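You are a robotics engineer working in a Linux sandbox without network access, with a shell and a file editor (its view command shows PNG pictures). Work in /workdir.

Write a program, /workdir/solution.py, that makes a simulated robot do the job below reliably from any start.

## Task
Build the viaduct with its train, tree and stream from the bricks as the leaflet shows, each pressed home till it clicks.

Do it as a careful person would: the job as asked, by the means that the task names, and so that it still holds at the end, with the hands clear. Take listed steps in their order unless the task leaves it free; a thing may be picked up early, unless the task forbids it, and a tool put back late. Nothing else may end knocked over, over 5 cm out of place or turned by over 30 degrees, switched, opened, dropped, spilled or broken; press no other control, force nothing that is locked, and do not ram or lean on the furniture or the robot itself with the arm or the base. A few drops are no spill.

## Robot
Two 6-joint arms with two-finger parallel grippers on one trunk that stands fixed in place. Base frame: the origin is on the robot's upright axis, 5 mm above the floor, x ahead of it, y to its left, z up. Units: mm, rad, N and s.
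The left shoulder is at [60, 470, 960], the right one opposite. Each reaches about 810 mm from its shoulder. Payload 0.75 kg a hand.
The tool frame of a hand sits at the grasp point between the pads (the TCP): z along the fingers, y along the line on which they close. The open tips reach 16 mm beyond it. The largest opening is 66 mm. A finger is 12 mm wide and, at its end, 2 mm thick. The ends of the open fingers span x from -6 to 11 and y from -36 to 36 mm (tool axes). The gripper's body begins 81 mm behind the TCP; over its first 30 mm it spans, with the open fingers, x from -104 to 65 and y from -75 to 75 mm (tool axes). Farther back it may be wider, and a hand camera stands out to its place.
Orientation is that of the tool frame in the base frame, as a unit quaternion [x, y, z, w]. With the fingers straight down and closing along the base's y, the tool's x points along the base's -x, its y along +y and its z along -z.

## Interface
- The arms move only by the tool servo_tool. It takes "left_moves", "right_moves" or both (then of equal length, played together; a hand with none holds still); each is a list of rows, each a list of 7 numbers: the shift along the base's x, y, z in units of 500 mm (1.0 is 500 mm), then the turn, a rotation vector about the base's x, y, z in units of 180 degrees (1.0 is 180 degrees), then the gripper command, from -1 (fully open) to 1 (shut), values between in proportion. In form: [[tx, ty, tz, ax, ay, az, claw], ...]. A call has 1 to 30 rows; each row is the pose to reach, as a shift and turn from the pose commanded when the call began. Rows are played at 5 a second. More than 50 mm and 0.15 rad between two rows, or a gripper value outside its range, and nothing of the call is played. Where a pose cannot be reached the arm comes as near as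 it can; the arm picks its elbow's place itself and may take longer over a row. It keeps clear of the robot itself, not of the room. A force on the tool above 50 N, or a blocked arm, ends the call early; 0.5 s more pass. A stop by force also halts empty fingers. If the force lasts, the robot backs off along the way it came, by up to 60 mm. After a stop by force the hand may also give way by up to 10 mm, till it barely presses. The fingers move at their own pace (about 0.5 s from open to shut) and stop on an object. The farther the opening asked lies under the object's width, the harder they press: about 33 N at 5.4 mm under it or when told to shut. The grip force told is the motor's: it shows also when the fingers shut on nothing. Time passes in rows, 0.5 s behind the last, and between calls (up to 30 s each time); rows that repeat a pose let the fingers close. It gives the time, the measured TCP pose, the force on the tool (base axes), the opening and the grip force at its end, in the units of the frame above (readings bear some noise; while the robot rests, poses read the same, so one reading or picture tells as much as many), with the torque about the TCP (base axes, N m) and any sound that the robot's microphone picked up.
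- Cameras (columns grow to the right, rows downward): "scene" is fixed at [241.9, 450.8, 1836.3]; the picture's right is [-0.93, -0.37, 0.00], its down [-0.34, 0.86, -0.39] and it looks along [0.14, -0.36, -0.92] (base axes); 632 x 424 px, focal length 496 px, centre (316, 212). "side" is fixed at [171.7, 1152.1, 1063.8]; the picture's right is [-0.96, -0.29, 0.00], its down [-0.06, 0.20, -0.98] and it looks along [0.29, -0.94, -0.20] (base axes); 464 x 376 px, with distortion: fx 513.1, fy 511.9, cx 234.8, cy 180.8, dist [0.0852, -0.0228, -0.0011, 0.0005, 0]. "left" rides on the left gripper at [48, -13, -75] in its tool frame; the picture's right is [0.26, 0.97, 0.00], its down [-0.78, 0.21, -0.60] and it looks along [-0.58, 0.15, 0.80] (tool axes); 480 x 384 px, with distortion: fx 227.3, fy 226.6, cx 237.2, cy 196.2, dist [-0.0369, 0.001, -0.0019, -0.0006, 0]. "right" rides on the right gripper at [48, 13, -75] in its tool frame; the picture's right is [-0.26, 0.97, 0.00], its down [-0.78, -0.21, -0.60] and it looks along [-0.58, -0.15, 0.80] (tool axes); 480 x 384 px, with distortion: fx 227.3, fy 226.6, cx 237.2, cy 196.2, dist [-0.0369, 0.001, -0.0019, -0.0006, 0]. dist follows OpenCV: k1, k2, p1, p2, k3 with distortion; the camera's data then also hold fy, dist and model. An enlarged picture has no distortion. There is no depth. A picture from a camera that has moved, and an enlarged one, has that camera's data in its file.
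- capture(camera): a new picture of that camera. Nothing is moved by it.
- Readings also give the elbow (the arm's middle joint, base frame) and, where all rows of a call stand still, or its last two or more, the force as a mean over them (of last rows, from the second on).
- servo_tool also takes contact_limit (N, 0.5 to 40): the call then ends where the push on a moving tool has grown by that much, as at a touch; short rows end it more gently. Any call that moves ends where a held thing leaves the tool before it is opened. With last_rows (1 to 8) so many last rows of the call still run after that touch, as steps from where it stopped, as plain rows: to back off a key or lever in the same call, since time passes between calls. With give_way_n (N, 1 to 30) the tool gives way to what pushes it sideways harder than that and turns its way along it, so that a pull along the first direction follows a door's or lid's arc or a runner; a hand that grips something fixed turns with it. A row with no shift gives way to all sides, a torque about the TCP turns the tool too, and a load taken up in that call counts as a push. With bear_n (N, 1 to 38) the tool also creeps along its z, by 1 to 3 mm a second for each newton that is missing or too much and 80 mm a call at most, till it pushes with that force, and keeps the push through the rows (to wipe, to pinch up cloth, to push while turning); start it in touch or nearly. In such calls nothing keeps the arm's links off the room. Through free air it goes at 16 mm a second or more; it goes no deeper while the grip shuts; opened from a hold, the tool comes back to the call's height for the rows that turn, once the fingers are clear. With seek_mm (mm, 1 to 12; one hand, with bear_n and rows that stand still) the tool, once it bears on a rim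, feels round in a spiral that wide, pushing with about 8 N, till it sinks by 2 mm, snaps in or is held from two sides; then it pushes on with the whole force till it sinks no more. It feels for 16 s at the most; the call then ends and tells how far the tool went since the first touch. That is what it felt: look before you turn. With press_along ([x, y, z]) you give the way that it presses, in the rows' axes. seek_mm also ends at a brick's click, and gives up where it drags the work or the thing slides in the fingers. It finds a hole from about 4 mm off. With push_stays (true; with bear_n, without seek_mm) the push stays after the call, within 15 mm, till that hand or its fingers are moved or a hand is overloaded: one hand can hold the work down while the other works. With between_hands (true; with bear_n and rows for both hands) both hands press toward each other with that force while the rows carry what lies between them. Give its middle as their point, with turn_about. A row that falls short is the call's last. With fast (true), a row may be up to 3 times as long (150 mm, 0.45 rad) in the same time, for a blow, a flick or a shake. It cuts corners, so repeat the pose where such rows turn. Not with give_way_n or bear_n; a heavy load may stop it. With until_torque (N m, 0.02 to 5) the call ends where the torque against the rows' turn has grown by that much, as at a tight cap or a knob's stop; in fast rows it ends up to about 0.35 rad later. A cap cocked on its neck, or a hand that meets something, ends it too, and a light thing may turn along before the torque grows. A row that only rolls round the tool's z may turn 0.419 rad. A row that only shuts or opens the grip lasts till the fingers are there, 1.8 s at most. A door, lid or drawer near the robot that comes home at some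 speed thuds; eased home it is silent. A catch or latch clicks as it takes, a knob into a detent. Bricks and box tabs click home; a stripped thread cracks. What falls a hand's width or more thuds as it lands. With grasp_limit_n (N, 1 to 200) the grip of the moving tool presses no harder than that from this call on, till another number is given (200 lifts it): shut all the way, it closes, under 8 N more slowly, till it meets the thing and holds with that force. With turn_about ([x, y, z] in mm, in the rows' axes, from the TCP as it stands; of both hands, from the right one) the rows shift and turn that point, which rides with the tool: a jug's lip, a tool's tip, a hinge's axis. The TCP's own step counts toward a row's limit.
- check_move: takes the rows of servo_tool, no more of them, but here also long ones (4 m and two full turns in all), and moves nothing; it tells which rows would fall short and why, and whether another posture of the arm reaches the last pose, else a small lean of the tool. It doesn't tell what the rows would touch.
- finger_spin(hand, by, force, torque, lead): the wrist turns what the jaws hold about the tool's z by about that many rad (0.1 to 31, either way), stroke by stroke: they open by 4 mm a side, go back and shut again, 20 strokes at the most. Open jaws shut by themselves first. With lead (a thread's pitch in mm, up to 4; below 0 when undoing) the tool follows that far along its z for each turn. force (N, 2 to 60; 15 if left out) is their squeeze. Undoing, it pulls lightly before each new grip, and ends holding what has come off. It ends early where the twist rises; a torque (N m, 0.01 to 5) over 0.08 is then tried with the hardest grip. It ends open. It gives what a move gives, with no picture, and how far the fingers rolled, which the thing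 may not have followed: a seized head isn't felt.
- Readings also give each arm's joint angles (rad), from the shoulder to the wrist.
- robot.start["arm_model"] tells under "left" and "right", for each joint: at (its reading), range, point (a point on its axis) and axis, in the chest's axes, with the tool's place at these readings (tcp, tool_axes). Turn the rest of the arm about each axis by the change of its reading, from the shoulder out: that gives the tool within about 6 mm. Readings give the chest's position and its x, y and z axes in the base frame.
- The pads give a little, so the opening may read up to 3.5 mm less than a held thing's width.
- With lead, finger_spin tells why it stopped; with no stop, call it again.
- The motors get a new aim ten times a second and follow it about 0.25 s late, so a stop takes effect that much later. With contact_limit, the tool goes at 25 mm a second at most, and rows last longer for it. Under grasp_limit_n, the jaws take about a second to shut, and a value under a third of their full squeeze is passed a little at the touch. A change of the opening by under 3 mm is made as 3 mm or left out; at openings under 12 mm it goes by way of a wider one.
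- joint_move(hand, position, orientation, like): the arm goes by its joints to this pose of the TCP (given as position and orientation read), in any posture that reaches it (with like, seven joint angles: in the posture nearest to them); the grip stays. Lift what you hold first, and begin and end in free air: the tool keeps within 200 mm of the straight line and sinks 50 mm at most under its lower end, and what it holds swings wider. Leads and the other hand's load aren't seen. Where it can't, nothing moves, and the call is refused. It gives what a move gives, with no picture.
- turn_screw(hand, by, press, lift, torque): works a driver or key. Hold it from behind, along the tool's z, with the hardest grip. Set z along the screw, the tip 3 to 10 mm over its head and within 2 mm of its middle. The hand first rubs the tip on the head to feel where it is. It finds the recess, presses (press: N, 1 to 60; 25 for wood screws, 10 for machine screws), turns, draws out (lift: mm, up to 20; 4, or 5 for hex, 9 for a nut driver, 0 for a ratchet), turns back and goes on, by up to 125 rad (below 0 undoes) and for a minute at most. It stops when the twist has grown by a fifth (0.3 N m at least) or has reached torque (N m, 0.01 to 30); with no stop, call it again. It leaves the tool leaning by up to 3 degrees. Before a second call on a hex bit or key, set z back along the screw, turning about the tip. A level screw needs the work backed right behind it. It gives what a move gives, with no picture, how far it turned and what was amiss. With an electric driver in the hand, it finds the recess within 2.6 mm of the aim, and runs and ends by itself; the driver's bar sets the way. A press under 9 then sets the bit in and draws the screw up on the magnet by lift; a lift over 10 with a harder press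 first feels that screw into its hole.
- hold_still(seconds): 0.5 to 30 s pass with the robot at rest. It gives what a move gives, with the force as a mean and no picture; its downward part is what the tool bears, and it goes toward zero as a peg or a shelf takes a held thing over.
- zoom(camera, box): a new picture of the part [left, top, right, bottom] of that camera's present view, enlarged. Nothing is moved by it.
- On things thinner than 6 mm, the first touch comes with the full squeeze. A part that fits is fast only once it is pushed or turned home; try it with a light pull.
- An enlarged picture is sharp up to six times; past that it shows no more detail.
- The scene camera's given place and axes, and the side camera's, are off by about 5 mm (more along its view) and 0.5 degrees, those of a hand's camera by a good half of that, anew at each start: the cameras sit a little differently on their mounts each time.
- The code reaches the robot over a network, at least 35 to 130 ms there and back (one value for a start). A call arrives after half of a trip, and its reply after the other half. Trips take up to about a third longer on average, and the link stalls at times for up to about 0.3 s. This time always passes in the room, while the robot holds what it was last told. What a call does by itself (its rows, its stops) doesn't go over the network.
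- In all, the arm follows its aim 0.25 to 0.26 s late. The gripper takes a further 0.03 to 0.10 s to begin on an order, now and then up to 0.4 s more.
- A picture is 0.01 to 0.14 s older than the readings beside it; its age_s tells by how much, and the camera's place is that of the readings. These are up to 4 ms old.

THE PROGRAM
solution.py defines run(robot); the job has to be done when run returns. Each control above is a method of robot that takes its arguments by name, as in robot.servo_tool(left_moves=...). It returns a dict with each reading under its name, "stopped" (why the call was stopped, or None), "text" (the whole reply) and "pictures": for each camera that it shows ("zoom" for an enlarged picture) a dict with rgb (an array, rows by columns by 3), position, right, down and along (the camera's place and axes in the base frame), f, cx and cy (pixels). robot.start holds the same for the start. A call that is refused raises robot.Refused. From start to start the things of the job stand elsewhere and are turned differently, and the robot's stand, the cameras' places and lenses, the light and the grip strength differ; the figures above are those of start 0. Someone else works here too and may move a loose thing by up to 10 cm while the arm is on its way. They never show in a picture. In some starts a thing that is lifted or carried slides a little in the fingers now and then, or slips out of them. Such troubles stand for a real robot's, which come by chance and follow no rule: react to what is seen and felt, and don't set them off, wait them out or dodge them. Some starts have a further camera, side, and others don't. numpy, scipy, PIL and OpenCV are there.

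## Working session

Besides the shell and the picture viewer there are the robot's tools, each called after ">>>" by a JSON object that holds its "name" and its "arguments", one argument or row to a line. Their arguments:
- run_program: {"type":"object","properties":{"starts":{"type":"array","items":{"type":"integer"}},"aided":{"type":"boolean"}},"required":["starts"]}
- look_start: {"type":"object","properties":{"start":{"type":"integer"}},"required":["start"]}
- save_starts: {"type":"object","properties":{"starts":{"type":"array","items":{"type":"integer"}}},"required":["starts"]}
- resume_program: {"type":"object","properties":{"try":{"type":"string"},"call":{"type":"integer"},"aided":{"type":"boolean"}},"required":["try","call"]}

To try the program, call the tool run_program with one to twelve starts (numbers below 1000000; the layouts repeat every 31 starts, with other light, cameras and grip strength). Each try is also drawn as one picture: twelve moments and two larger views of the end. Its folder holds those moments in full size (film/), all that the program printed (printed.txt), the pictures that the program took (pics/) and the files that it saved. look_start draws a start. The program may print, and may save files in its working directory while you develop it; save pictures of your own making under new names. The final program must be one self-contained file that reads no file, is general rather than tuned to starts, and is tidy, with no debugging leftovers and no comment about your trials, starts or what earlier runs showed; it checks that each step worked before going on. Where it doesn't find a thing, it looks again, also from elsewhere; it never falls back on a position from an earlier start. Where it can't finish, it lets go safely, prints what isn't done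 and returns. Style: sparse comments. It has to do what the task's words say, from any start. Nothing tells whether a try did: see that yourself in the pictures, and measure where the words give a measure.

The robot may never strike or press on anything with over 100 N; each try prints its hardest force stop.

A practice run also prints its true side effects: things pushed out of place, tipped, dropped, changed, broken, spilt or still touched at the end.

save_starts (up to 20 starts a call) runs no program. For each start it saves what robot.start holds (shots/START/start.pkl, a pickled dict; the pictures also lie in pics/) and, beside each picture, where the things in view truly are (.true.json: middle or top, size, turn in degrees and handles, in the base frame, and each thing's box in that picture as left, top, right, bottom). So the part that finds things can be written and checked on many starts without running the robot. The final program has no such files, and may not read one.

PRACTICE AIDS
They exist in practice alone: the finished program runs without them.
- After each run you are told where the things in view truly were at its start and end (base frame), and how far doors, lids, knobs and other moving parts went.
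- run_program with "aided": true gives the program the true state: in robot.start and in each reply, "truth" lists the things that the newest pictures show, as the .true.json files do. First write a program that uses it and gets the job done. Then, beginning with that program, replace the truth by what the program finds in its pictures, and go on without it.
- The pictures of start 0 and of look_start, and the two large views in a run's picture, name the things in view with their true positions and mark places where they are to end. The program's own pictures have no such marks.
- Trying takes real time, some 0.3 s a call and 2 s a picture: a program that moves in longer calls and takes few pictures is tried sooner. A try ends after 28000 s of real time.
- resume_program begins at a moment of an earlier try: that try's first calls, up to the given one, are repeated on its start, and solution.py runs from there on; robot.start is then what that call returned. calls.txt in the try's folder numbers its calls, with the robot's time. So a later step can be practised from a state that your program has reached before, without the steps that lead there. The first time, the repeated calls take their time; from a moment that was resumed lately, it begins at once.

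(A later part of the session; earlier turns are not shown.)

```bash
cd /workdir && ls && ls src dev runs && wc -l src/* && cat src/a_base.py
```

```text
dev
pics
runs
shots
solution.py
src
start0
dev:
crops.py
e3.py
e3lib.py
e4.py
e5.py
e6.py
e7.py
e8.py
explib.py
kin0.py
lib.py
logv.py
replay.py
spy.py
t_survey.py
vis0.py

runs:
003_start3
004_start3
005_start0
005_start1
005_start2
005_start3
006_start3
007_start3
008_start3
009_start3
010_start3
011_start3
012_start3
013_start13
013_start15
013_start26
013_start9

src:
a_base.py
b_vision.py
c_arm.py
d_survey.py
e_sight.py
f_plan.py
  184 src/a_base.py
  185 src/b_vision.py
  193 src/c_arm.py
  196 src/d_survey.py
  127 src/e_sight.py
  140 src/f_plan.py
 1025 total
"""Builds the brick viaduct of the leaflet with two arms, guided by the studs that the cameras see.

Lengths are in mm. A piece's frame lies at the middle of its underside, x along its length.
A hand's tip frame has the tool's axes and lies between the ends of the fingers.
"""
from collections import namedtuple

import cv2
import numpy as np
from scipy.optimize import linear_sum_assignment
from scipy.sparse.csgraph import connected_components
from scipy.spatial import cKDTree
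from scipy.spatial.transform import Rotation

PITCH, BRICK, PLATE, STUD = 16.0, 19.2, 6.4, 4.0
STUD_RADII = (4.7, 3.1)

Kind = namedtuple("Kind", "columns rows height colour shape")
KINDS = {
    "base plate": Kind(14, 6, PLATE, (60, 150, 60), "box"),
    "beige brick": Kind(2, 2, BRICK, (235, 220, 175), "box"),
    "grey brick": Kind(2, 2, BRICK, (165, 165, 165), "box"),
    "arch": Kind(6, 2, BRICK, (235, 220, 175), "arch"),
    "deck plate": Kind(4, 2, PLATE, (95, 95, 95), "box"),
    "yellow brick": Kind(3, 2, BRICK, (245, 190, 45), "box"),
    "black brick": Kind(4, 2, BRICK, (55, 50, 45), "box"),
    "red brick": Kind(2, 2, BRICK, (215, 40, 35), "box"),
    "red slope": Kind(2, 2, BRICK, (215, 40, 35), "slope"),
    "white plate": Kind(3, 2, PLATE, (240, 240, 240), "box"),
    "blue plate": Kind(3, 2, PLATE, (65, 105, 190), "box"),
    "brown round brick": Kind(2, 2, BRICK, (130, 80, 50), "round"),
    "lime round brick": Kind(2, 2, BRICK, (195, 225, 90), "round"),
}

# The leaflet's steps. Each piece: its middle in studs from the base plate's front left corner,
# the height of its underside above the plate, and its quarter turns.
DECK = 3 * BRICK + PLATE
LEAFLET = [
    [("beige brick", column, 4, 0, 0) for column in (1, 7, 13)],
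    [("grey brick", column, 4, BRICK, 0) for column in (1, 7, 13)],
    [("arch", column, 4, 2 * BRICK, 0) for column in (4, 10)],
    [("deck plate", column, 4, 3 * BRICK, 0) for column in (3, 7, 11)],
    [("yellow brick", 3.5, 4, DECK, 0), ("black brick", 8, 4, DECK, 0)],
    [("red brick", 7, 4, DECK + BRICK, 0), ("red slope", 9, 4, DECK + BRICK, 0)],
    [("white plate", 6.5, 4, DECK + 2 * BRICK, 0)],
    [("blue plate", 4, 1.5, 0, 1), ("brown round brick", 10, 1, 0, 0)],
    [("lime round brick", 10, 1, BRICK, 0)],
]

WORKSPACE = np.array([[200.0, -560.0], [780.0, 740.0]])
TRUNK_FRONT, TRUNK_TOP = 192.0, 852.0
LEAFLET_SLOPE, LEAFLET_HEIGHT = 3.0, 330.0

OPEN, PICK_OPENING, RELEASE_OPENING = 66.0, 46.0, 40.0
HOVER = 38.0
RELAY_COST = 6.0
TIP_IN_TOOL = (3.0, 0.0, 16.0)
JOINTS = [0, 1, 3, 4, 5, 6]
DEG = np.pi / 180


class Trouble(Exception):
    """A step did not work out."""


# ---------------------------------------------------------------- geometry

def rot(vector):
    return cv2.Rodrigues(np.asarray(vector, float))[0]


def rotvec(R):
    return Rotation.from_matrix(R).as_rotvec()


def pose(R, p=(0, 0, 0)):
    T = np.eye(4)
    T[:3, :3], T[:3, 3] = R, p
    return T


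def shift(x=0.0, y=0.0, z=0.0):
    return pose(np.eye(3), (x, y, z))


def flat(x, y, z, yaw):
    return pose(rot((0, 0, yaw)), (x, y, z))


def twist(six):
    return pose(rot(six[3:]), six[:3])


def untwist(T):
    return np.r_[T[:3, 3], rotvec(T[:3, :3])]


def inv(T):
    return pose(T[:3, :3].T, -T[:3, :3].T @ T[:3, 3])


def carry(T, points):
    return points @ T[:3, :3].T + T[:3, 3]


def yaw_of(T):
    return np.arctan2(T[1, 0], T[0, 0])


def norm(vectors):
    return np.linalg.norm(vectors, axis=-1)


def grid(*axes):
    return np.stack(np.meshgrid(*axes, indexing="ij"), -1).reshape(-1, len(axes)).astype(float)


def along(a, b, spacing=2.0, margin=1.5):
    """Points on the segment a-b, and its direction at each."""
    a, b = np.array(a, float), np.array(b, float)
    length = norm(b - a)
    steps = np.linspace(margin, length - margin, max(2, int(length / spacing)))
    direction = np.tile((b - a) / length, (len(steps), 1))
    return a + steps[:, None] * direction, direction


class Piece:
    def __init__(self, name, T):
        self.name, self.T, self.kind = name, T, KINDS[name]
        columns, rows, self.height = self.kind[:3]
        self.half = np.array([columns, rows]) * PITCH / 2 - 0.2
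        self.top = self.height + STUD
        self.studs = grid((np.arange(columns) - (columns - 1) / 2) * PITCH,
                          (np.arange(rows) - (rows - 1) / 2) * PITCH, [self.top])
        self.turns = (0, 1, 2, 3) if columns == rows else (0, 2)
        self.slides = np.eye(3)
        if self.kind.shape == "slope":
            self.studs, self.turns = self.studs[:2], (0,)

    def edges(self, eye):
        """Points and directions of the body's edges that face an eye (in the piece's frame)."""
        (a, b), h = self.half, self.height
        if self.kind.shape == "round":
            angle = np.arange(0, 360, 6) * DEG
            angle = angle[np.abs(np.sin(2 * angle)) < 0.7]
            out = np.c_[np.cos(angle), np.sin(angle), 0 * angle]
            ahead, facing = out[:, [1, 0, 2]] * (-1, 1, 0), out @ eye > a + 2
            return np.r_[out * a + (0, 0, h), out[facing] * a], np.r_[ahead, ahead[facing]]
        outline = [(-a, 0), (a, 0), (a, h), (-a, h)]
        if self.kind.shape == "slope":
            outline[2:3] = [(a, h / 4), (0, h)]
        corners = np.array(outline)
        ahead = np.roll(corners, -1, 0) - corners
        facing = ((eye[[0, 2]] - corners) * ahead[:, ::-1] * (1, -1)).sum(1) > 0
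        lines = []
        for i, ((x, z), (dx, dz)) in enumerate(zip(corners, ahead)):
            if facing[i] or facing[i - 1]:
                lines.append(along((x, -b, z), (x, b, z)))
            for y in (-b, b):
                side_seen = eye[1] * np.sign(y) > b + 8 and (i or self.kind.shape != "arch")
                if facing[i] or side_seen:
                    lines.append(along((x, y, z), (x + dx, y, z + dz)))
        return tuple(np.vstack(part) for part in zip(*lines))

    def hides(self, eye, points, margin=1.0):
        """Which of the points the piece hides from the eye."""
        to_own = inv(self.T)
        return blocked(carry(to_own, eye), carry(to_own, points),
                       np.r_[-self.half - margin, 0.5], np.r_[self.half + margin, self.height + 1])

    def distance(self, points):
        local = carry(inv(self.T), points)
        outside = np.abs(local - (0, 0, self.top / 2)) - np.r_[self.half, self.top / 2]
        return norm(np.maximum(outside, 0)) + np.minimum(outside.max(-1), 0)


def blocked(eye, points, low, high):
    """Whether the lines from the eye to the points pass through a box."""
    ray = points - eye + 1e-9
    a, b = (low - eye) / ray, (high - eye) / ray
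    enter, leave = np.minimum(a, b).max(-1), np.maximum(a, b).min(-1)
    return (enter < leave) & (enter < 1) & (leave > 0)
```

```bash
cd /workdir && cat src/b_vision.py
```

```text
# ---------------------------------------------------------------- pictures

class View:
    """One undistorted picture with its camera."""

    def __init__(self, picture):
        self.rgb = picture["rgb"]
        self.K = np.array([[picture["f"], 0, picture["cx"] - 0.5],
                           [0, picture.get("fy", picture["f"]), picture["cy"] - 0.5], [0, 0, 1]])
        if "dist" in picture:
            self.rgb = cv2.undistort(self.rgb, self.K, np.array(picture["dist"], float))
        axes = np.c_[picture["right"], picture["down"], picture["along"]]
        self.T = pose(Rotation.from_matrix(axes).as_matrix(), picture["position"])
        self.log = np.log(self.rgb.astype(np.float32) + 15)
        self.size = np.array(self.rgb.shape[1::-1])
        self.clear = np.ones(self.rgb.shape[:2], np.float32)

    def pixels(self, points):
        return points[..., :2] / np.maximum(points[..., 2:], 1) * np.diag(self.K)[:2] + self.K[:2, 2]

    def on_plane(self, M, pixels, z):
        """Where pixels lie at height z of a frame whose pose in the camera is M."""
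        C = inv(M)
        rays = np.c_[pixels, np.ones(len(pixels))] @ (C[:3, :3] @ np.linalg.inv(self.K)).T
        return C[:3, 3] + rays * (z - C[2, 3]) / np.minimum(rays[:, 2:], -1e-3)

    def box(self, middle, zoom):
        """The part of the picture round a pixel that is enlarged so many times."""
        size = self.size / zoom
        corner = np.clip(middle - size / 2, 0, self.size - size)
        return [int(round(edge)) for edge in np.r_[corner, corner + size]]

    def shows(self, points):
        return (sample(self.clear, self.pixels(points)) > 0.99) & (points[..., 2] > 20)

    def from_above(self, image, M, z, low, high, step):
        H = self.K @ M[:3] @ np.array([[step, 0, low[0]], [0, step, low[1]], [0, 0, z], [0, 0, 1]])
        size = tuple(int(n) for n in (np.array(high) - low) / step)
        return cv2.warpPerspective(image, H, size, flags=cv2.INTER_LINEAR | cv2.WARP_INVERSE_MAP,
                                   borderMode=cv2.BORDER_REPLICATE)

    def rings(self, M, z, low, high, step=1 / 3, least=0.45):
        """Tops of studs at height z within a rectangle of the frame M: places and strengths."""
        score = ring_score(self.from_above(self.log, M, z, low, high, step), step)
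        highest = cv2.dilate(score, np.ones((int(10 / step) | 1,) * 2, np.uint8))
        j, i = np.array(np.nonzero(((score >= highest) & (score > least))[1:-1, 1:-1])) + 1
        x = i + vertex(score[j, i - 1], score[j, i], score[j, i + 1])
        y = j + vertex(score[j - 1, i], score[j, i], score[j + 1, i])
        points = np.c_[x * step + low[0], y * step + low[1], np.full(len(x), z)]
        whole = self.shows(carry(M, rims(points))).all(1)
        return points[whole], score[j, i][whole]

    def edge_near(self, pixels, normals, reach):
        """For each pixel, how far along its normal the best edge lies, and how strong it is."""
        offsets = np.arange(-reach - 1, reach + 1.1, 0.5)
        line = pixels[:, None] + offsets[:, None] * normals[:, None]
        sideways = normals[:, None, ::-1] * (1, -1)
        profile = sum(sample(self.log, line + k * sideways) for k in (-2, -1, 0, 1, 2)) / 5
        strength = norm(profile[:, 3:] - profile[:, :-3])
        offsets = (offsets[3:] + offsets[:-3]) / 2
        inner = strength[:, 1:-1]
        peak = (inner >= strength[:, :-2]) & (inner >= strength[:, 2:])
        best = (peak * inner * np.exp(-(offsets[1:-1] / reach) ** 2)).argmax(1)
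        rows = np.arange(len(best))
        fine = vertex(*(strength[rows, best + k] for k in range(3)))
        return offsets[best + 1] + 0.5 * np.clip(fine, -1, 1), (peak * inner)[rows, best]


def sample(image, pixels):
    at = np.asarray(pixels, np.float32).reshape(-1, 2)
    parts = [cv2.remap(image, at[None, k:k + 30000], None, cv2.INTER_LINEAR)[0]
             for k in range(0, len(at), 30000)]
    values = np.concatenate(parts) if parts else np.zeros(0)
    return values.reshape(np.shape(pixels)[:-1] + image.shape[2:])


def vertex(before, at, after):
    return (after - before) / (2 * (2 * at - before - after) + 1e-9)


def rims(studs):
    return studs[:, None] + STUD_RADII[0] * np.array([[1, 0, 0], [-1, 0, 0], [0, 1, 0], [0, -1, 0]])


def ring_score(image, step):
    """How well the edges round each pixel run along the two circles of a stud's top."""
    image = cv2.GaussianBlur(image, (0, 0), 0.7)
    gx = cv2.Sobel(image, cv2.CV_32F, 1, 0, scale=1 / (8 * step))
    gy = cv2.Sobel(image, cv2.CV_32F, 0, 1, scale=1 / (8 * step))
    xx, yy, xy = (cv2.transform(a * b, np.ones((1, 3))) for a, b in ((gx, gx), (gy, gy), (gx, gy)))
    size = np.sqrt(xx + yy + 1e-6)
    scale = size * (size / 2 + cv2.GaussianBlur(size, (0, 0), 2 / step) / 2 + 0.02)
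    y, x = np.mgrid[-int(6 / step):int(6 / step) + 1, -int(6 / step):int(6 / step) + 1] * step
    weight = sum(np.exp(-0.5 * ((np.hypot(x, y) - r) / 0.3) ** 2) / r for r in STUD_RADII)
    kernel = weight / weight.sum() * np.exp(2j * np.arctan2(y, x))
    return (cv2.filter2D((xx - yy) / scale, -1, kernel.real.copy())
            + cv2.filter2D(2 * xy / scale, -1, kernel.imag.copy()))


def normals_of(view, M, points, directions):
    pixels = view.pixels(carry(M, points))
    ahead = view.pixels(carry(M, points + 0.1 * directions)) - pixels
    return pixels, ahead[:, ::-1] * (-1, 1) / (norm(ahead)[:, None] + 1e-12)


def stud_marks(studs, pixels, sigma=0.08):
    """Marks are rows of: point of the model, pixel, normal, spread in mm."""
    return np.vstack([np.c_[studs, pixels, np.tile(n + (sigma,), (len(studs), 1))] for n in ((1, 0), (0, 1))])


def edge_marks(view, M, points, directions, reach):
    if not len(points):
        return np.zeros((0, 8))
    pixels, normals = normals_of(view, M, points, directions)
    per_mm = view.K[0, 0] / np.median(carry(M, points)[:, 2])
    offsets, strength = view.edge_near(pixels, normals, max(2.0, round(reach * per_mm)))
    marks = np.c_[points, pixels + offsets[:, None] * normals, normals, np.full(len(points), 0.2)]
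    return marks[strength > 0.03]


def misfit(view, M, marks):
    """By how many mm each mark misses."""
    seen = carry(M, marks[:, :3])
    return ((view.pixels(seen) - marks[:, 3:5]) * marks[:, 5:7]).sum(1) * seen[:, 2] / view.K[0, 0]


def fit_pose(view, M, marks, prior, start=None, widths=(20, 8, 4, 2.5, 2.5, 2.5)):
    """The twist that brings a model at M onto its marks, given its prior covariance; and its covariance."""
    six = np.zeros(6) if start is None else start.copy()
    known = np.linalg.inv(prior)
    for width in widths:
        miss = misfit(view, M @ twist(six), marks)
        J = np.array([misfit(view, M @ twist(six + d), marks) - miss for d in np.eye(6) * 1e-4]).T * 1e4
        weight = 1 / (marks[:, 7] ** 2 + (miss / width) ** 2)
        covariance = np.linalg.inv(known + J.T * weight @ J)
        six -= covariance @ (known @ six + J.T @ (weight * miss))
    return six, covariance


def spread(*sigmas):
    return np.diag(np.square(sigmas))


def finger_outline(opening):
    """Points and directions of the fingers' outline in the tip frame, the fingers to their left."""
    lines = []
    for side in (-1, 1):
        y = opening / 2
        corners = np.array([[9.65, y + 13.38, -25], [4.95, y + 1.43, 0], [4.95, y - 0.15, 0],
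                            [-4.95, y - 0.15, 0], [-11.97, y + 1.79, -20]]) * (1, side, 1)
        for a, b in ((0, 1), (2, 3), (3, 4)):
            points, directions = along(corners[a], corners[b], norm(corners[a] - corners[b]) / 12)
            lines.append((points, directions * side))
    return tuple(np.vstack(part) for part in zip(*lines))


def locate_fingers(view, mount, opening):
    """The camera's true pose in the tip frame, and the share of the fingers' outline that fits it."""
    points, directions = finger_outline(opening)
    M, best = inv(mount), np.zeros(3)
    grey = view.rgb.max(2).astype(np.float32) ** 0.5
    for step, count in ((2.0, 9), (0.6, 4)):
        normals = normals_of(view, M @ shift(*best), points, directions)[1] * 2 * step
        blurred = cv2.GaussianBlur(grey, (0, 0), 1.5 * step)
        shifts = best + grid(*[np.arange(-count, count + 1) * step] * 3)
        pixels = view.pixels(carry(M, points + shifts[:, None]))
        contrast = sample(blurred, pixels + normals) - sample(blurred, pixels - normals)
        best = shifts[np.minimum(contrast, 4).mean(1).argmax()]
    six = np.r_[best, 0, 0, 0]
    for reach in (1.2, 0.6):
        marks = edge_marks(view, M @ twist(six), points, directions, reach)
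        six = fit_pose(view, M, marks, spread(6, 6, 6, 0.002, 0.002, 0.002), six, (4, 2, 1, 0.5))[0]
    M = M @ twist(six)
    return inv(M), np.sum(np.abs(misfit(view, M, marks)) < 0.25) / len(points)


def mask_fingers(view, mount, opening):
    for side in (-1, 1):
        corners = [(sign * (5.5 + widening * back), side * (opening / 2 + out + leaning * back), -back)
                   for back in (-0.5, 62) for sign in (-1, 1)
                   for out, leaning, widening in ((-0.5, 0.09, 0.36 if sign < 0 else 0.2), (2, 0.55, 0.2))]
        pixels = view.pixels(carry(inv(mount), np.array(corners)))
        cv2.fillConvexPoly(view.clear, cv2.convexHull(pixels.round().astype(np.int32)), 0)
```

```bash
cd /workdir && cat src/c_arm.py
```

```text
# ---------------------------------------------------------------- arms

class Arm:
    """The kinematics of one arm, as its motors read."""

    def __init__(self, model, chest):
        self.at = np.array(model["at"])[JOINTS]
        self.limits = np.array(model["range"])[JOINTS]
        self.points = carry(chest, np.array(model["point"])[JOINTS])
        axes = np.array(model["axis"])[JOINTS] @ chest[:3, :3].T
        self.axes = axes / norm(axes)[:, None]
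        self.home = chest @ pose(Rotation.from_matrix(np.transpose(model["tool_axes"])).as_matrix(), model["tcp"])
        self.shoulder, elbow, wrist = self.points[[1, 2, 4]]
        self.links = norm(np.array([elbow - self.shoulder, wrist - elbow, self.home[:3, 3] - wrist]))
        self.signs = np.sign([self.axes[0, 2], 1, 1, self.axes[3] @ (wrist - elbow), 1,
                              self.axes[5] @ self.home[:3, 2]])
        self.zero = np.zeros(6)
        self.zero = self.at - self.angles(self.home)

    def frames(self, q):
        T, frames = np.eye(4), []
        for axis, point, turn in zip(self.axes, self.points, q - self.at):
            R = rot(axis * turn)
            T = T @ pose(R, point - R @ point)
            frames.append(T)
        return frames

    def tool(self, q):
        return self.frames(q)[-1] @ self.home

    def jacobian(self, q, point):
        frames = self.frames(q)
        axes = np.array([T[:3, :3] @ axis for T, axis in zip(frames, self.axes)])
        points = np.array([carry(T, p) for T, p in zip(frames, self.points)])
        return np.r_[np.cross(axes, point - points).T, axes.T]

    def angles(self, T):
        """Joint angles, elbow up, for tool poses (any leading shape)."""
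        upper, fore, hand = self.links
        x, y, z = np.moveaxis(T[..., :3, 3] - hand * T[..., :3, 2] - self.shoulder, -1, 0)
        swing, far = np.arctan2(y, x), np.sqrt(x * x + y * y + z * z)
        bend = np.arccos(np.clip((far ** 2 - upper ** 2 - fore ** 2) / (2 * upper * fore), -1, np.cos(0.27)))
        lean = np.arctan2(np.hypot(x, y), z) - np.arctan2(fore * np.sin(bend), upper + fore * np.cos(bend))
        c, s, cf, sf = (f(a)[..., None] for a in (swing, lean + bend) for f in (np.cos, np.sin))
        outward, across = c * T[..., 0, :3] + s * T[..., 1, :3], c * T[..., 1, :3] - s * T[..., 0, :3]
        under, ahead = cf * outward - sf * T[..., 2, :3], sf * outward + cf * T[..., 2, :3]
        wrist = (np.arctan2(across[..., 2], under[..., 2]), np.arccos(np.clip(ahead[..., 2], -1, 1)),
                 np.arctan2(ahead[..., 1], -ahead[..., 0]))
        return np.stack((swing, lean, bend) + wrist, -1) * self.signs + self.zero

    def room(self, q):
        """The angle left to the nearest joint limit, straight elbow or straight wrist."""
        to_limits = np.minimum(q - self.limits[:, 0], self.limits[:, 1] - q).min(-1)
        return np.minimum(to_limits, np.minimum((q[..., 2] - self.zero[2] - 0.27) / 2, q[..., 4] - 0.2))


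class Hand:
    """Moves one hand, and learns from its camera where the fingers truly are."""

    # Unknown errors: offsets and gains of the joints, the arm's seat, the tool, and a rest that changes with posture.
    SIGMAS = np.r_[0.015, 0.015, 0.02, 0.04, 0.04, 0.04, [0.005] * 6,
                   9, 9, 15, 0.01, 0.01, 0.01, 1, 1, 1, 0.005, 0.005, 0.005, 1, 1, 1, 0.004, 0.004, 0.004]

    def __init__(self, robot, side):
        self.robot, self.side = robot, side
        start = robot.start
        self.arm = Arm(start["arm_model"][side], pose(np.eye(3), start["chest position"]))
        self.errors, self.doubt = np.zeros(len(self.SIGMAS)), spread(*self.SIGMAS)
        self.read(start)
        self.command = self.arm.tool(self.q)
        self.mount = inv(self.command @ shift(*TIP_IN_TOOL)) @ View(start["pictures"][side]).T
        self.claw, self.last_look = -1.0, self.q
        self.friction = np.c_[[0.0015, 0.012, 0.007, 0.004, 0.004, 0.002], np.full(6, 0.01), np.zeros(6)]
        self.friction_doubt = np.tile(spread(0.003, 0.012, 0.003), (6, 1, 1))
        self.sense, self.trim = np.zeros(6), np.zeros(6)
        self.held = self.hold = None
        self.parked = self.calibrated = False

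    def read(self, reply):
        self.reply = reply
        q = np.array(reply[self.side + "_joint angles"])[JOINTS]
        p = self.arm.tool(q)[:3, 3]
        J = self.arm.jacobian(q, p)[:3]
        self.q = q + J.T @ np.linalg.solve(J @ J.T + 100 ** 2 * np.eye(3), reply[self.side + "_position"] - p)
        self.opening = reply[self.side + "_gripper_width"]
        self.force = np.array(reply[self.side + "_contact_force"])

    def tip(self, q=None, errors=None):
        q = self.q if q is None else q
        offsets, gains, seat, tool, rest = (self.errors if errors is None else errors).reshape(5, 6)
        seat = shift(*self.arm.shoulder) @ twist(seat) @ shift(*-self.arm.shoulder)
        T = seat @ self.arm.tool(q + offsets + gains * (q - self.arm.at))
        return T @ shift(*TIP_IN_TOOL) @ twist(tool + rest)

    def angles(self, tip):
        tool = tip @ inv(shift(*TIP_IN_TOOL))
        for _ in range(5):
            q = self.arm.angles(tool)
            tool = tip @ inv(self.tip(q)) @ self.arm.tool(q)
        return self.arm.angles(tool)

    def send(self, commands, claws=None):
        """Plays joint commands as rows."""
        rows = []
        for q, claw in zip(commands, claws or [self.claw] * len(commands)):
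            T = self.arm.tool(q)
            turn = rotvec(T[:3, :3] @ self.command[:3, :3].T)
            rows.append(np.r_[(T - self.command)[:3, 3] / 500, turn / np.pi, claw].tolist())
        self.read(self.robot.servo_tool(**{self.side + "_moves": rows}))
        self.command, self.claw, self.parked = T, claw, False
        if self.reply["stopped"]:
            self.command = self.arm.tool(self.q)
            raise Trouble(self.reply["stopped"])

    def take_command(self):
        """Sets the commanded pose outright, since rows only tell changes to it."""
        T = shift(z=10) @ self.arm.tool(self.q)
        try:
            self.read(self.robot.joint_move(hand=self.side, position=T[:3, 3].tolist(),
                                            orientation=Rotation.from_matrix(T[:3, :3]).as_quat().tolist(),
                                            like=np.insert(self.q, 2, 0).tolist()))
            self.command = T
        except self.robot.Refused:
            pass

    def loads(self, q):
        """What holds each joint back: friction against its last motion, weight, and a steady rest."""
        return np.c_[self.sense, self.arm.jacobian(q, self.arm.tool(q)[:3, 3])[2] / 400, np.ones(6)]

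    def follow(self, path):
        """Leads each joint along the path by as much as it is held back."""
        commands, before = [], self.q
        for q in path:
            self.sense = np.clip(self.sense + (q - before) / 0.002, -1, 1)
            commands.append(q + self.trim + (self.loads(q) * self.friction).sum(1))
            before = q
        commands = self.divided([self.arm.angles(self.command)] + commands, 49, 0.148)
        for k in range(0, len(commands), 30):
            self.send(commands[k:k + 30])

    def divided(self, stops, stride, turn):
        path = []
        for start, end in zip(stops, stops[1:]):
            poses = [self.arm.tool(start + (end - start) * t) for t in np.linspace(0, 1, 5)]
            steps = np.array([untwist(inv(a) @ b) for a, b in zip(poses, poses[1:])])
            count = int(4 * max(norm(steps[:, :3]).max() / stride, norm(steps[:, 3:]).max() / turn)) + 1
            path += [start + (end - start) * (k + 1) / count for k in range(count)]
        return path

    def swing(self, *stops):
        """Goes through joint postures in free air, eases into the last and notes the lag left there."""
        path = [self.q] + self.divided((self.q,) + stops, 42, 0.135)
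        last = path[-1] - path[-2]
        self.trim = np.zeros(6)
        self.follow(path[1:-1] + [path[-1] - part * last for part in (0.35, 0.08, 0)])
        loads = self.loads(self.q)
        surprise = self.arm.angles(self.command) - self.q - (loads * self.friction).sum(1)
        pull = np.einsum("jab,jb->ja", self.friction_doubt, loads)
        gain = pull / ((pull * loads).sum(1, keepdims=True) + 0.004 ** 2)
        self.friction += gain * np.clip(surprise, -0.03, 0.03)[:, None]
        self.friction_doubt += spread(0.0001, 0.0005, 0.0002) - gain[:, :, None] * pull[:, None]

    def open_to(self, opening):
        self.send([self.arm.angles(self.command)], [float(np.clip(1 - 2 * opening / OPEN, -1, 1))])

    def picture(self, box):
        return View(self.robot.zoom(camera=self.side, box=box)["pictures"]["zoom"])

    def camera(self, errors=None):
        return self.tip(errors=errors) @ self.mount

    def expect(self, T):
        """The pose in the camera of a frame T, and how it changes with the arm's errors."""
        fade = np.exp(-norm((self.q - self.last_look) * (1, 1, 1, 0.5, 0.5, 0.2)) / 2)
        keep = np.r_[np.ones(24), np.full(6, fade)]
        self.errors, self.last_look = self.errors * keep, self.q
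        self.doubt = self.doubt * np.outer(keep, keep) + spread(*self.SIGMAS) * (1 - keep ** 2)
        M = inv(self.camera()) @ T
        nudges = np.diag(self.SIGMAS) * 0.01
        H = np.array([untwist(inv(M) @ inv(self.camera(self.errors + d)) @ T) for d in nudges]).T
        return M, H / np.diag(nudges)

    def learn(self, H, prior, six, covariance):
        gain = self.doubt @ H.T @ np.linalg.inv(prior)
        self.errors = self.errors + gain @ six
        self.doubt = self.doubt - gain @ (prior - covariance) @ gain.T


def grip(heading, lean, at=(0, 0, 0)):
    """The tip's pose with the camera toward the heading and the wrist leaning that way."""
    return pose(rot((0, 0, heading)) @ rot((0, lean, 0)) @ np.diag([1.0, -1, -1]), at)
```

```bash
cd /workdir && cat src/d_survey.py src/e_sight.py
```

```text
# ---------------------------------------------------------------- finding the pieces

class Cluster:
    """Stud tops on one square lattice, as seen from an eye and projected on a level plane."""

    def __init__(self, points, strengths, yaw, eye):
        self.points, self.strengths, self.yaw, self.eye = points, strengths, yaw, eye
        local = (points - points[norm(points - points.mean(0)).argmin()]) @ rot((0, 0, yaw))[:, :2]
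        pitch = np.median(cKDTree(local).query(local, 2)[0][:, 1])
        self.cells = np.round(local / pitch)
        self.cells -= self.cells.min(0)

    def at_height(self, z):
        return self.eye + (self.points - self.eye) * (z - self.eye[2]) / (self.points[0, 2] - self.eye[2])

    def fit(self, z):
        """The frame of the first cell if the studs lie at height z, and their true height by their spacing."""
        seen, cells = self.at_height(z) @ (1, 1j, 0), self.cells @ (PITCH, 1j * PITCH)
        arms = cells - cells.mean()
        factor = (seen * arms.conj()).sum() / (np.abs(arms) ** 2).sum()
        origin = seen.mean() - cells.mean() * factor / abs(factor)
        return flat(origin.real, origin.imag, z, np.angle(factor)), self.eye[2] + (z - self.eye[2]) / abs(factor)

    def placements(self, piece, floor):
        """All poses of a piece standing on the floor that put some of its studs on this lattice."""
        frame = self.fit(floor + piece.top)[0]
        for quarter in range(4):
            turn = flat(0, 0, 0, quarter * np.pi / 2)
            studs = carry(turn, piece.studs)
            slack = np.round(self.cells.max(0) - np.ptp(studs[:, :2], axis=0) / PITCH)
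            for cell in grid(*[np.arange(min(n, 0), max(n, 0) + 1) for n in slack]):
                yield frame @ shift(*(np.r_[cell * PITCH, 0] - studs.min(0))) @ turn

    def agreement(self, piece):
        """Studs found less studs missing or left over."""
        studs = carry(piece.T, piece.studs)
        on_piece = cKDTree(studs).query(self.at_height(studs[0, 2]))[0] < 5
        return np.where(on_piece, 1, -1) @ self.strengths - 0.6 * (len(studs) - on_piece.sum())


def clusters_of(points, strengths, eye, tolerance):
    if len(points) < 2:
        return []
    pairs = cKDTree(points).query_pairs(PITCH * (1 + tolerance), output_type="ndarray")
    links = (points[pairs[:, 1]] - points[pairs[:, 0]]) @ (1, 1j, 0)
    keep = np.abs(links) > PITCH * (1 - tolerance)
    for _ in range(2):
        pairs, links = pairs[keep], links[keep]
        joined = np.zeros((len(points),) * 2, bool)
        joined[tuple(pairs.T)] = True
        count, labels = connected_components(joined, directed=False)
        fourfold, means = np.exp(4j * np.angle(links)), np.zeros(count, complex)
        np.add.at(means, labels[pairs[:, 0]], fourfold * strengths[pairs].prod(1))
        keep = np.abs(np.angle(fourfold * means[labels[pairs[:, 0]]].conj())) < 6 * tolerance
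    return [Cluster(points[labels == k], strengths[labels == k], np.angle(means[k]) / 4, eye)
            for k in np.flatnonzero(means)]


def gather_rings(views, z):
    """The stud tops near height z in pictures from one place, without doubles."""
    points, strengths = [], []
    for view in views:
        corners = view.on_plane(inv(view.T), grid((0, view.size[0]), (0, view.size[1])), z)[:, :2]
        low, high = np.maximum(corners.min(0), WORKSPACE[0]), np.minimum(corners.max(0), WORKSPACE[1])
        found = view.rings(inv(view.T), z, low, np.maximum(high, low + 50), step=0.45, least=0.4)
        points.append(found[0])
        strengths.append(found[1])
    points, strengths = np.vstack(points), np.concatenate(strengths)
    rivals = cKDTree(points).query_ball_point(points, 6)
    best = [k for k, near in enumerate(rivals) if near[strengths[near].argmax()] == k]
    return points[best], strengths[best]


def colour_of(view, piece):
    middle = piece.studs.mean(0) - (0, 0, STUD / 2)
    reach = np.ptp(piece.studs, axis=0) / 2 + 3
    spots = middle + grid(np.linspace(-1, 1, 7), np.linspace(-1, 1, 7), [0]) * reach
    return np.median(sample(view.log, view.pixels(carry(inv(view.T) @ piece.T, spots))), 0)


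def colour_gap(colour, piece):
    difference = colour - np.log(np.array(piece.kind.colour) + 15.0)
    return np.hypot(norm(difference - difference.mean()) / 0.15, difference.mean() / 0.3)


def outline_strength(views, piece):
    view = min(views, key=lambda v: np.abs(v.pixels((inv(v.T) @ piece.T)[:3, 3]) / v.size - 0.5).max())
    M = inv(view.T) @ piece.T
    return view.edge_near(*normals_of(view, M, *piece.edges(inv(M)[:3, 3])), 2.0)[1].mean()


def identify(clusters, names, views, overview, tint, table):
    """Gives the names to the clusters that suit them best in studs, height and colour."""
    costs, pieces = np.full((len(names), len(clusters) + len(names)), 7.0), {}
    for name in set(names):
        for k, cluster in enumerate(clusters):
            options = [Piece(name, T) for T in cluster.placements(Piece(name, None), table)]
            piece = max(options, key=cluster.agreement)
            if piece.kind.shape == "slope":
                options = [p for p in options if cluster.agreement(p) > cluster.agreement(piece) - 1e-6]
                piece = max(options, key=lambda p: outline_strength(views, p))
            top = table + piece.top
            leeway = (cluster.eye[2] - top) * (0.004 + 0.012 / np.sqrt(cluster.cells.var(0).sum() * len(cluster.cells)))
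            costs[np.array(names) == name, k] = (
                6 * (1 - cluster.agreement(piece) / cluster.strengths.sum()) + 3 / cluster.strengths.sum()
                + colour_gap(colour_of(overview, piece) - tint, piece)
                + min(abs(cluster.fit(top)[1] - top) / (leeway + 2), 3))
            pieces[name, k] = piece
    return [pieces[names[i], k] for i, k in zip(*linear_sum_assignment(costs)) if k < len(clusters)]


def scene_tiles(robot, overview, z):
    """Enlarged pictures that cover the part of the workspace which the scene camera shows."""
    M = inv(overview.T)
    spots = carry(M, grid(*[np.arange(low, high + 1, 20) for low, high in zip(*WORKSPACE)], [z]))
    spots = spots[overview.shows(spots)]
    zoom = np.clip(1.6 * np.median(spots[:, 2]) / overview.K[0, 0], 1, 6)
    pixels = overview.pixels(spots)
    step = overview.size / zoom - 8
    cells = np.unique((pixels - pixels.min(0)) // step, axis=0)
    return [View(robot.zoom(camera="scene", box=overview.box(middle, zoom))["pictures"]["zoom"])
            for middle in pixels.min(0) + (cells + 0.5) * step]


class Site:
    """What is known of the table, the model on its base plate and the loose pieces."""

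    def __init__(self, table):
        self.table, self.base = table, Piece("base plate", None)
        self.model, self.loose = [self.base], []
        self.wanted = [entry[0] for step in LEAFLET for entry in step]
        self.home = self.spots = self.back = None

    def target(self, name, column, row, level, turns):
        x, y = (np.array([column, row]) - np.array(self.base.kind[:2]) / 2) * PITCH
        return Piece(name, self.base.T @ flat(x, y, PLATE + level, turns * np.pi / 2))

    def joints(self, target):
        """The studs of the model that a piece takes in, in its own frame."""
        studs = np.vstack([carry(inv(target.T) @ piece.T, piece.studs) for piece in self.model])
        return studs[(np.abs(studs - (0, 0, STUD)) < np.r_[target.half, 1]).all(1)]

    def relief(self, without=None):
        return Relief([piece for piece in self.model + self.loose if piece is not without], self.table, self.back)

    def move_model(self, T):
        for piece in self.model[1:]:
            piece.T = T @ inv(self.base.T) @ piece.T
        self.base.T = T

    def find_model(self, cluster, rings, overview):
        tree, before = cKDTree(rings), self.base.T

        def score(T):
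            self.move_model(T)
            studs = carry(T, self.base.studs)
            met = tree.query(studs[in_sight(overview, overview.T, studs, self.model)])[0] < 3
            return met.sum() - 0.5 * (~met).sum() + (0 if before is None else 5 * T[:2, 0] @ before[:2, 0])

        self.move_model(max(cluster.placements(self.base, self.table), key=score))

    def strangers(self, points, eye, known):
        """Which of the ring centres do not belong to the known pieces."""
        on_table = eye + (points - eye) * (self.table - eye[2]) / (points[:, 2:] - eye[2])
        return ~np.any([piece.hides(eye, on_table, 3) for piece in known], 0)

    def survey(self, robot):
        overview = View(robot.capture(camera="scene")["pictures"]["scene"])
        eye, z = overview.T[:3, 3], self.table + BRICK
        views = scene_tiles(robot, overview, z)
        points, strengths = gather_rings(views, z)
        plate = max(clusters_of(points, strengths, eye, 0.07), key=lambda c: len(c.cells), default=None)
        if plate is None or len(plate.cells) < 14:
            raise Trouble("the base plate is not in sight")
        if self.home is None:
            self.table = plate.fit(z)[1] - self.base.top
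        self.find_model(plate, eye + (points - eye) * (self.table + self.base.top - eye[2]) / (z - eye[2]), overview)
        free = self.strangers(points, eye, self.model)
        clusters, tint = clusters_of(points[free], strengths[free], eye, 0.07), np.zeros(3)
        for _ in range(3):
            self.loose = identify(clusters, self.wanted, views, overview, tint, self.table)
            tint = np.median([colour_of(overview, piece) - np.log(np.array(piece.kind.colour) + 15.0)
                              for piece in self.loose + [self.base]], 0)

    def lay_out(self):
        """Takes the ground that the pieces cover as the free table, with the leaflet standing behind it."""
        self.home = self.base.T
        corners = np.vstack([carry(piece.T, piece_points(piece)) for piece in self.model + self.loose])
        hull = cv2.convexHull(corners[:, :2].astype(np.float32))
        self.spots = np.array([spot for spot in grid(*[np.arange(low, high, 16) for low, high in zip(*WORKSPACE)])
                               if cv2.pointPolygonTest(hull, tuple(spot), True) > 28])
        angle = ((cv2.minAreaRect(hull)[2] + 45) % 90 - 45) * DEG
        away = np.array([np.cos(angle), np.sin(angle)])
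        self.back = np.r_[away, (corners[:, :2] @ away).max() + 25]


# ---------------------------------------------------------------- close looks

def in_sight(view, camera, studs, blockers):
    rim = rims(studs)
    seen = view.shows(carry(inv(camera), rim)).all(1)
    for piece in blockers:
        seen[seen] = ~piece.hides(camera[:3, 3], rim[seen]).any(1)
    return seen


def lattice_offset(studs, rings, strengths):
    """The small turn and shift that lays most of the studs on rings."""
    middle = studs.mean(0) * (1, 1, 0)
    step = 1.2 / norm((studs - middle)[:, :2]).max()
    i, j = np.nonzero(np.abs(studs[:, None, 2] - rings[:, 2]) < 1)
    bins, best = np.arange(-12.5, 13), (0, np.eye(4))
    nearness = 1 - 0.01 * norm(grid(bins[1:] - 0.5, bins[1:] - 0.5)).reshape(25, 25)
    for yaw in np.arange(-7, 8) * step:
        turn = shift(*middle) @ flat(0, 0, 0, yaw) @ shift(*-middle)
        votes = np.histogram2d(*(rings[j] - carry(turn, studs[i])).T[:2], bins, weights=strengths[j])[0]
        votes = cv2.GaussianBlur(votes, (0, 0), 1.3, borderType=cv2.BORDER_CONSTANT) * nearness * (1 - 0.2 * abs(yaw))
        if votes.max() > best[0]:
            best = votes.max(), shift(*np.array(np.unravel_index(votes.argmax(), votes.shape)) - 12) @ turn
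    return best[1]


def sight(hand, view, body, others):
    """Finds a rigid group of pieces in a hand's picture; corrects their poses and the hand's errors."""
    frame = body[0].T
    M, H = hand.expect(frame)
    seats = [inv(frame) @ piece.T for piece in body]
    studs = np.vstack([carry(seat, piece.studs) for seat, piece in zip(seats, body)])

    def visible(offset):
        for seat, piece in zip(seats, body):
            piece.T = frame @ offset @ seat
        return studs[in_sight(view, hand.camera(), carry(frame @ offset, studs), body + others)]

    def rings_round(offset, points, margin):
        levels = [points[np.abs(points[:, 2] - z) < 0.5] for z in np.unique(points[:, 2].round(1))]
        found = [view.rings(M @ offset, p[0, 2], p.min(0)[:2] - margin, p.max(0)[:2] + margin) for p in levels]
        if sum(len(strengths) for _, strengths in found) < 2:
            raise Trouble(f"no studs where the {body[0].name} should be")
        return tuple(np.concatenate(part) for part in zip(*found))

    try:
        expected = visible(np.eye(4))
        rings, strengths = rings_round(np.eye(4), expected, 44)
        offset, tree, scores = lattice_offset(expected, rings, strengths), cKDTree(rings), {}
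        for i, j in grid(range(-2, 3), range(-2, 3)):
            moved = offset @ shift(i * PITCH, j * PITCH)
            met = tree.query(carry(moved, visible(moved)))[0] < 2.5
            scores[i, j] = met.sum() - 0.5 * (~met).sum() - np.sqrt(met.sum()) * min(norm(moved[:2, 3]) / 40, 0.4)
        i, j = max(scores, key=scores.get)
        offset = offset @ shift(i * PITCH, j * PITCH)
        six, free = untwist(offset), max(1.5, norm(offset[:2, 3]))
        freedom = spread(free, free, 0.01, 1e-4, 1e-4, max(0.02, abs(six[5])))
        prior = H @ hand.doubt @ H.T + freedom + spread(0.1, 0.1, 0.1, 0.001, 0.001, 0.001)
        for reach in (3.5, 1.0):
            expected = visible(twist(six))
            rings = rings_round(twist(six), expected, 12)[0]
            distance, nearest = cKDTree(rings).query(expected)
            met = distance < reach
            if met.sum() < max(min(3, len(studs)), 0.45 * len(expected)) or max(abs(i), abs(j)) > 1:
                raise Trouble(f"the {body[0].name} is not where it was")
            marks = stud_marks(expected[met], view.pixels(carry(M @ twist(six), rings[nearest[met]])))
            six, covariance = fit_pose(view, M, marks, prior, six)
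        hand.learn(H, prior, six, covariance)
        found = hand.camera() @ M @ twist(six)
        frame = flat(*found[:2, 3], frame[2, 3], yaw_of(found))
        return M @ twist(six)
    finally:
        for seat, piece in zip(seats, body):
            piece.T = frame @ seat


def fit_piece(view, M, piece, prior, blockers=()):
    """The full pose in the camera of one piece that lies near M, from its studs and edges; and how well it fits."""
    rings, strengths = view.rings(M, piece.top, -piece.half - 14, piece.half + 14, least=0.4)
    studs = piece.studs[in_sight(view, piece.T @ inv(M), carry(piece.T, piece.studs), blockers)]
    marks, six = np.zeros((0, 8)), np.zeros(6)
    if len(rings) and len(studs):
        slides = grid(np.arange(-7, 7.1), [0], [0])
        distance, nearest = cKDTree(rings).query(studs + (slides @ piece.slides)[:, None])
        best = (strengths[nearest] * np.exp(-(distance / 2.5) ** 2)).sum(1).argmax()
        met = distance[best] < 3.5
        marks = stud_marks(studs[met], view.pixels(carry(M, rings[nearest[best, met]])))
        six = fit_pose(view, M, marks, prior)[0]
    eye = inv(M @ twist(six))[:3, 3]
    points, directions = piece.edges(eye)
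    seen = view.shows(carry(M @ twist(six), points))
    for stud in piece.studs:
        seen &= ~blocked(eye, points, stud - (5, 5, STUD), stud + (5, 5, 0.3))
    for other in blockers:
        seen &= ~other.hides(carry(piece.T, eye), carry(piece.T, points))
    for reach in (2.0, 1.0, 0.6):
        edges = edge_marks(view, M @ twist(six), points[seen], directions[seen], reach)
        six = fit_pose(view, M, np.r_[marks, edges], prior, six, (4, 2, 1.5))[0]
    fitting = np.abs(misfit(view, M @ twist(six), np.r_[marks, marks, marks, edges])) < 0.3
    return M @ twist(six), fitting.sum() / max(6 * len(studs) + seen.sum(), 20)


def sight_all(hand, view, pieces, table):
    """Learns the hand's errors from the pattern of the pieces, however large those errors are."""
    middle = shift(*hand.tip()[:2, 3], table)
    M, H = hand.expect(middle)
    view.T = hand.camera()
    pairs = []
    for cluster in clusters_of(*gather_rings([view], table + BRICK - 2), view.T[:3, 3], 0.16):
        for piece in pieces:
            if sorted(cluster.cells.max(0)) == sorted(np.ptp(piece.studs[:, :2], axis=0) / PITCH):
                T = max(cluster.placements(piece, table), key=lambda T: T[:2, 0] @ piece.T[:2, 0])
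                if norm((T - piece.T)[:3, 3]) < 70 and T[:2, 0] @ piece.T[:2, 0] > np.cos(14 * DEG):
                    pairs.append(((T - piece.T)[:3, 3], cluster, piece, T))
    agreeing = max(([b for b in pairs if norm(a[0] - b[0]) < 18] for a in pairs), default=[],
                   key=lambda some: sum(len(pair[1].cells) ** 0.5 for pair in some))
    if len(agreeing) < 2:
        raise Trouble(f"the {hand.side} camera does not recognise the pieces")
    marks = []
    for _, cluster, piece, T in agreeing:
        nearest = cKDTree(carry(T, piece.studs)).query(cluster.at_height(table + piece.top))[1]
        marks.append(stud_marks(carry(inv(middle) @ piece.T, piece.studs[nearest]),
                                view.pixels(carry(inv(view.T), cluster.points)), 0.7))
    prior = H @ hand.doubt @ H.T + spread(1, 1, 0.3, 0.003, 0.003, 0.005)
    hand.learn(H, prior, *fit_pose(view, M, np.vstack(marks), prior, widths=(50, 20, 8, 4, 2, 1, 1)))
```

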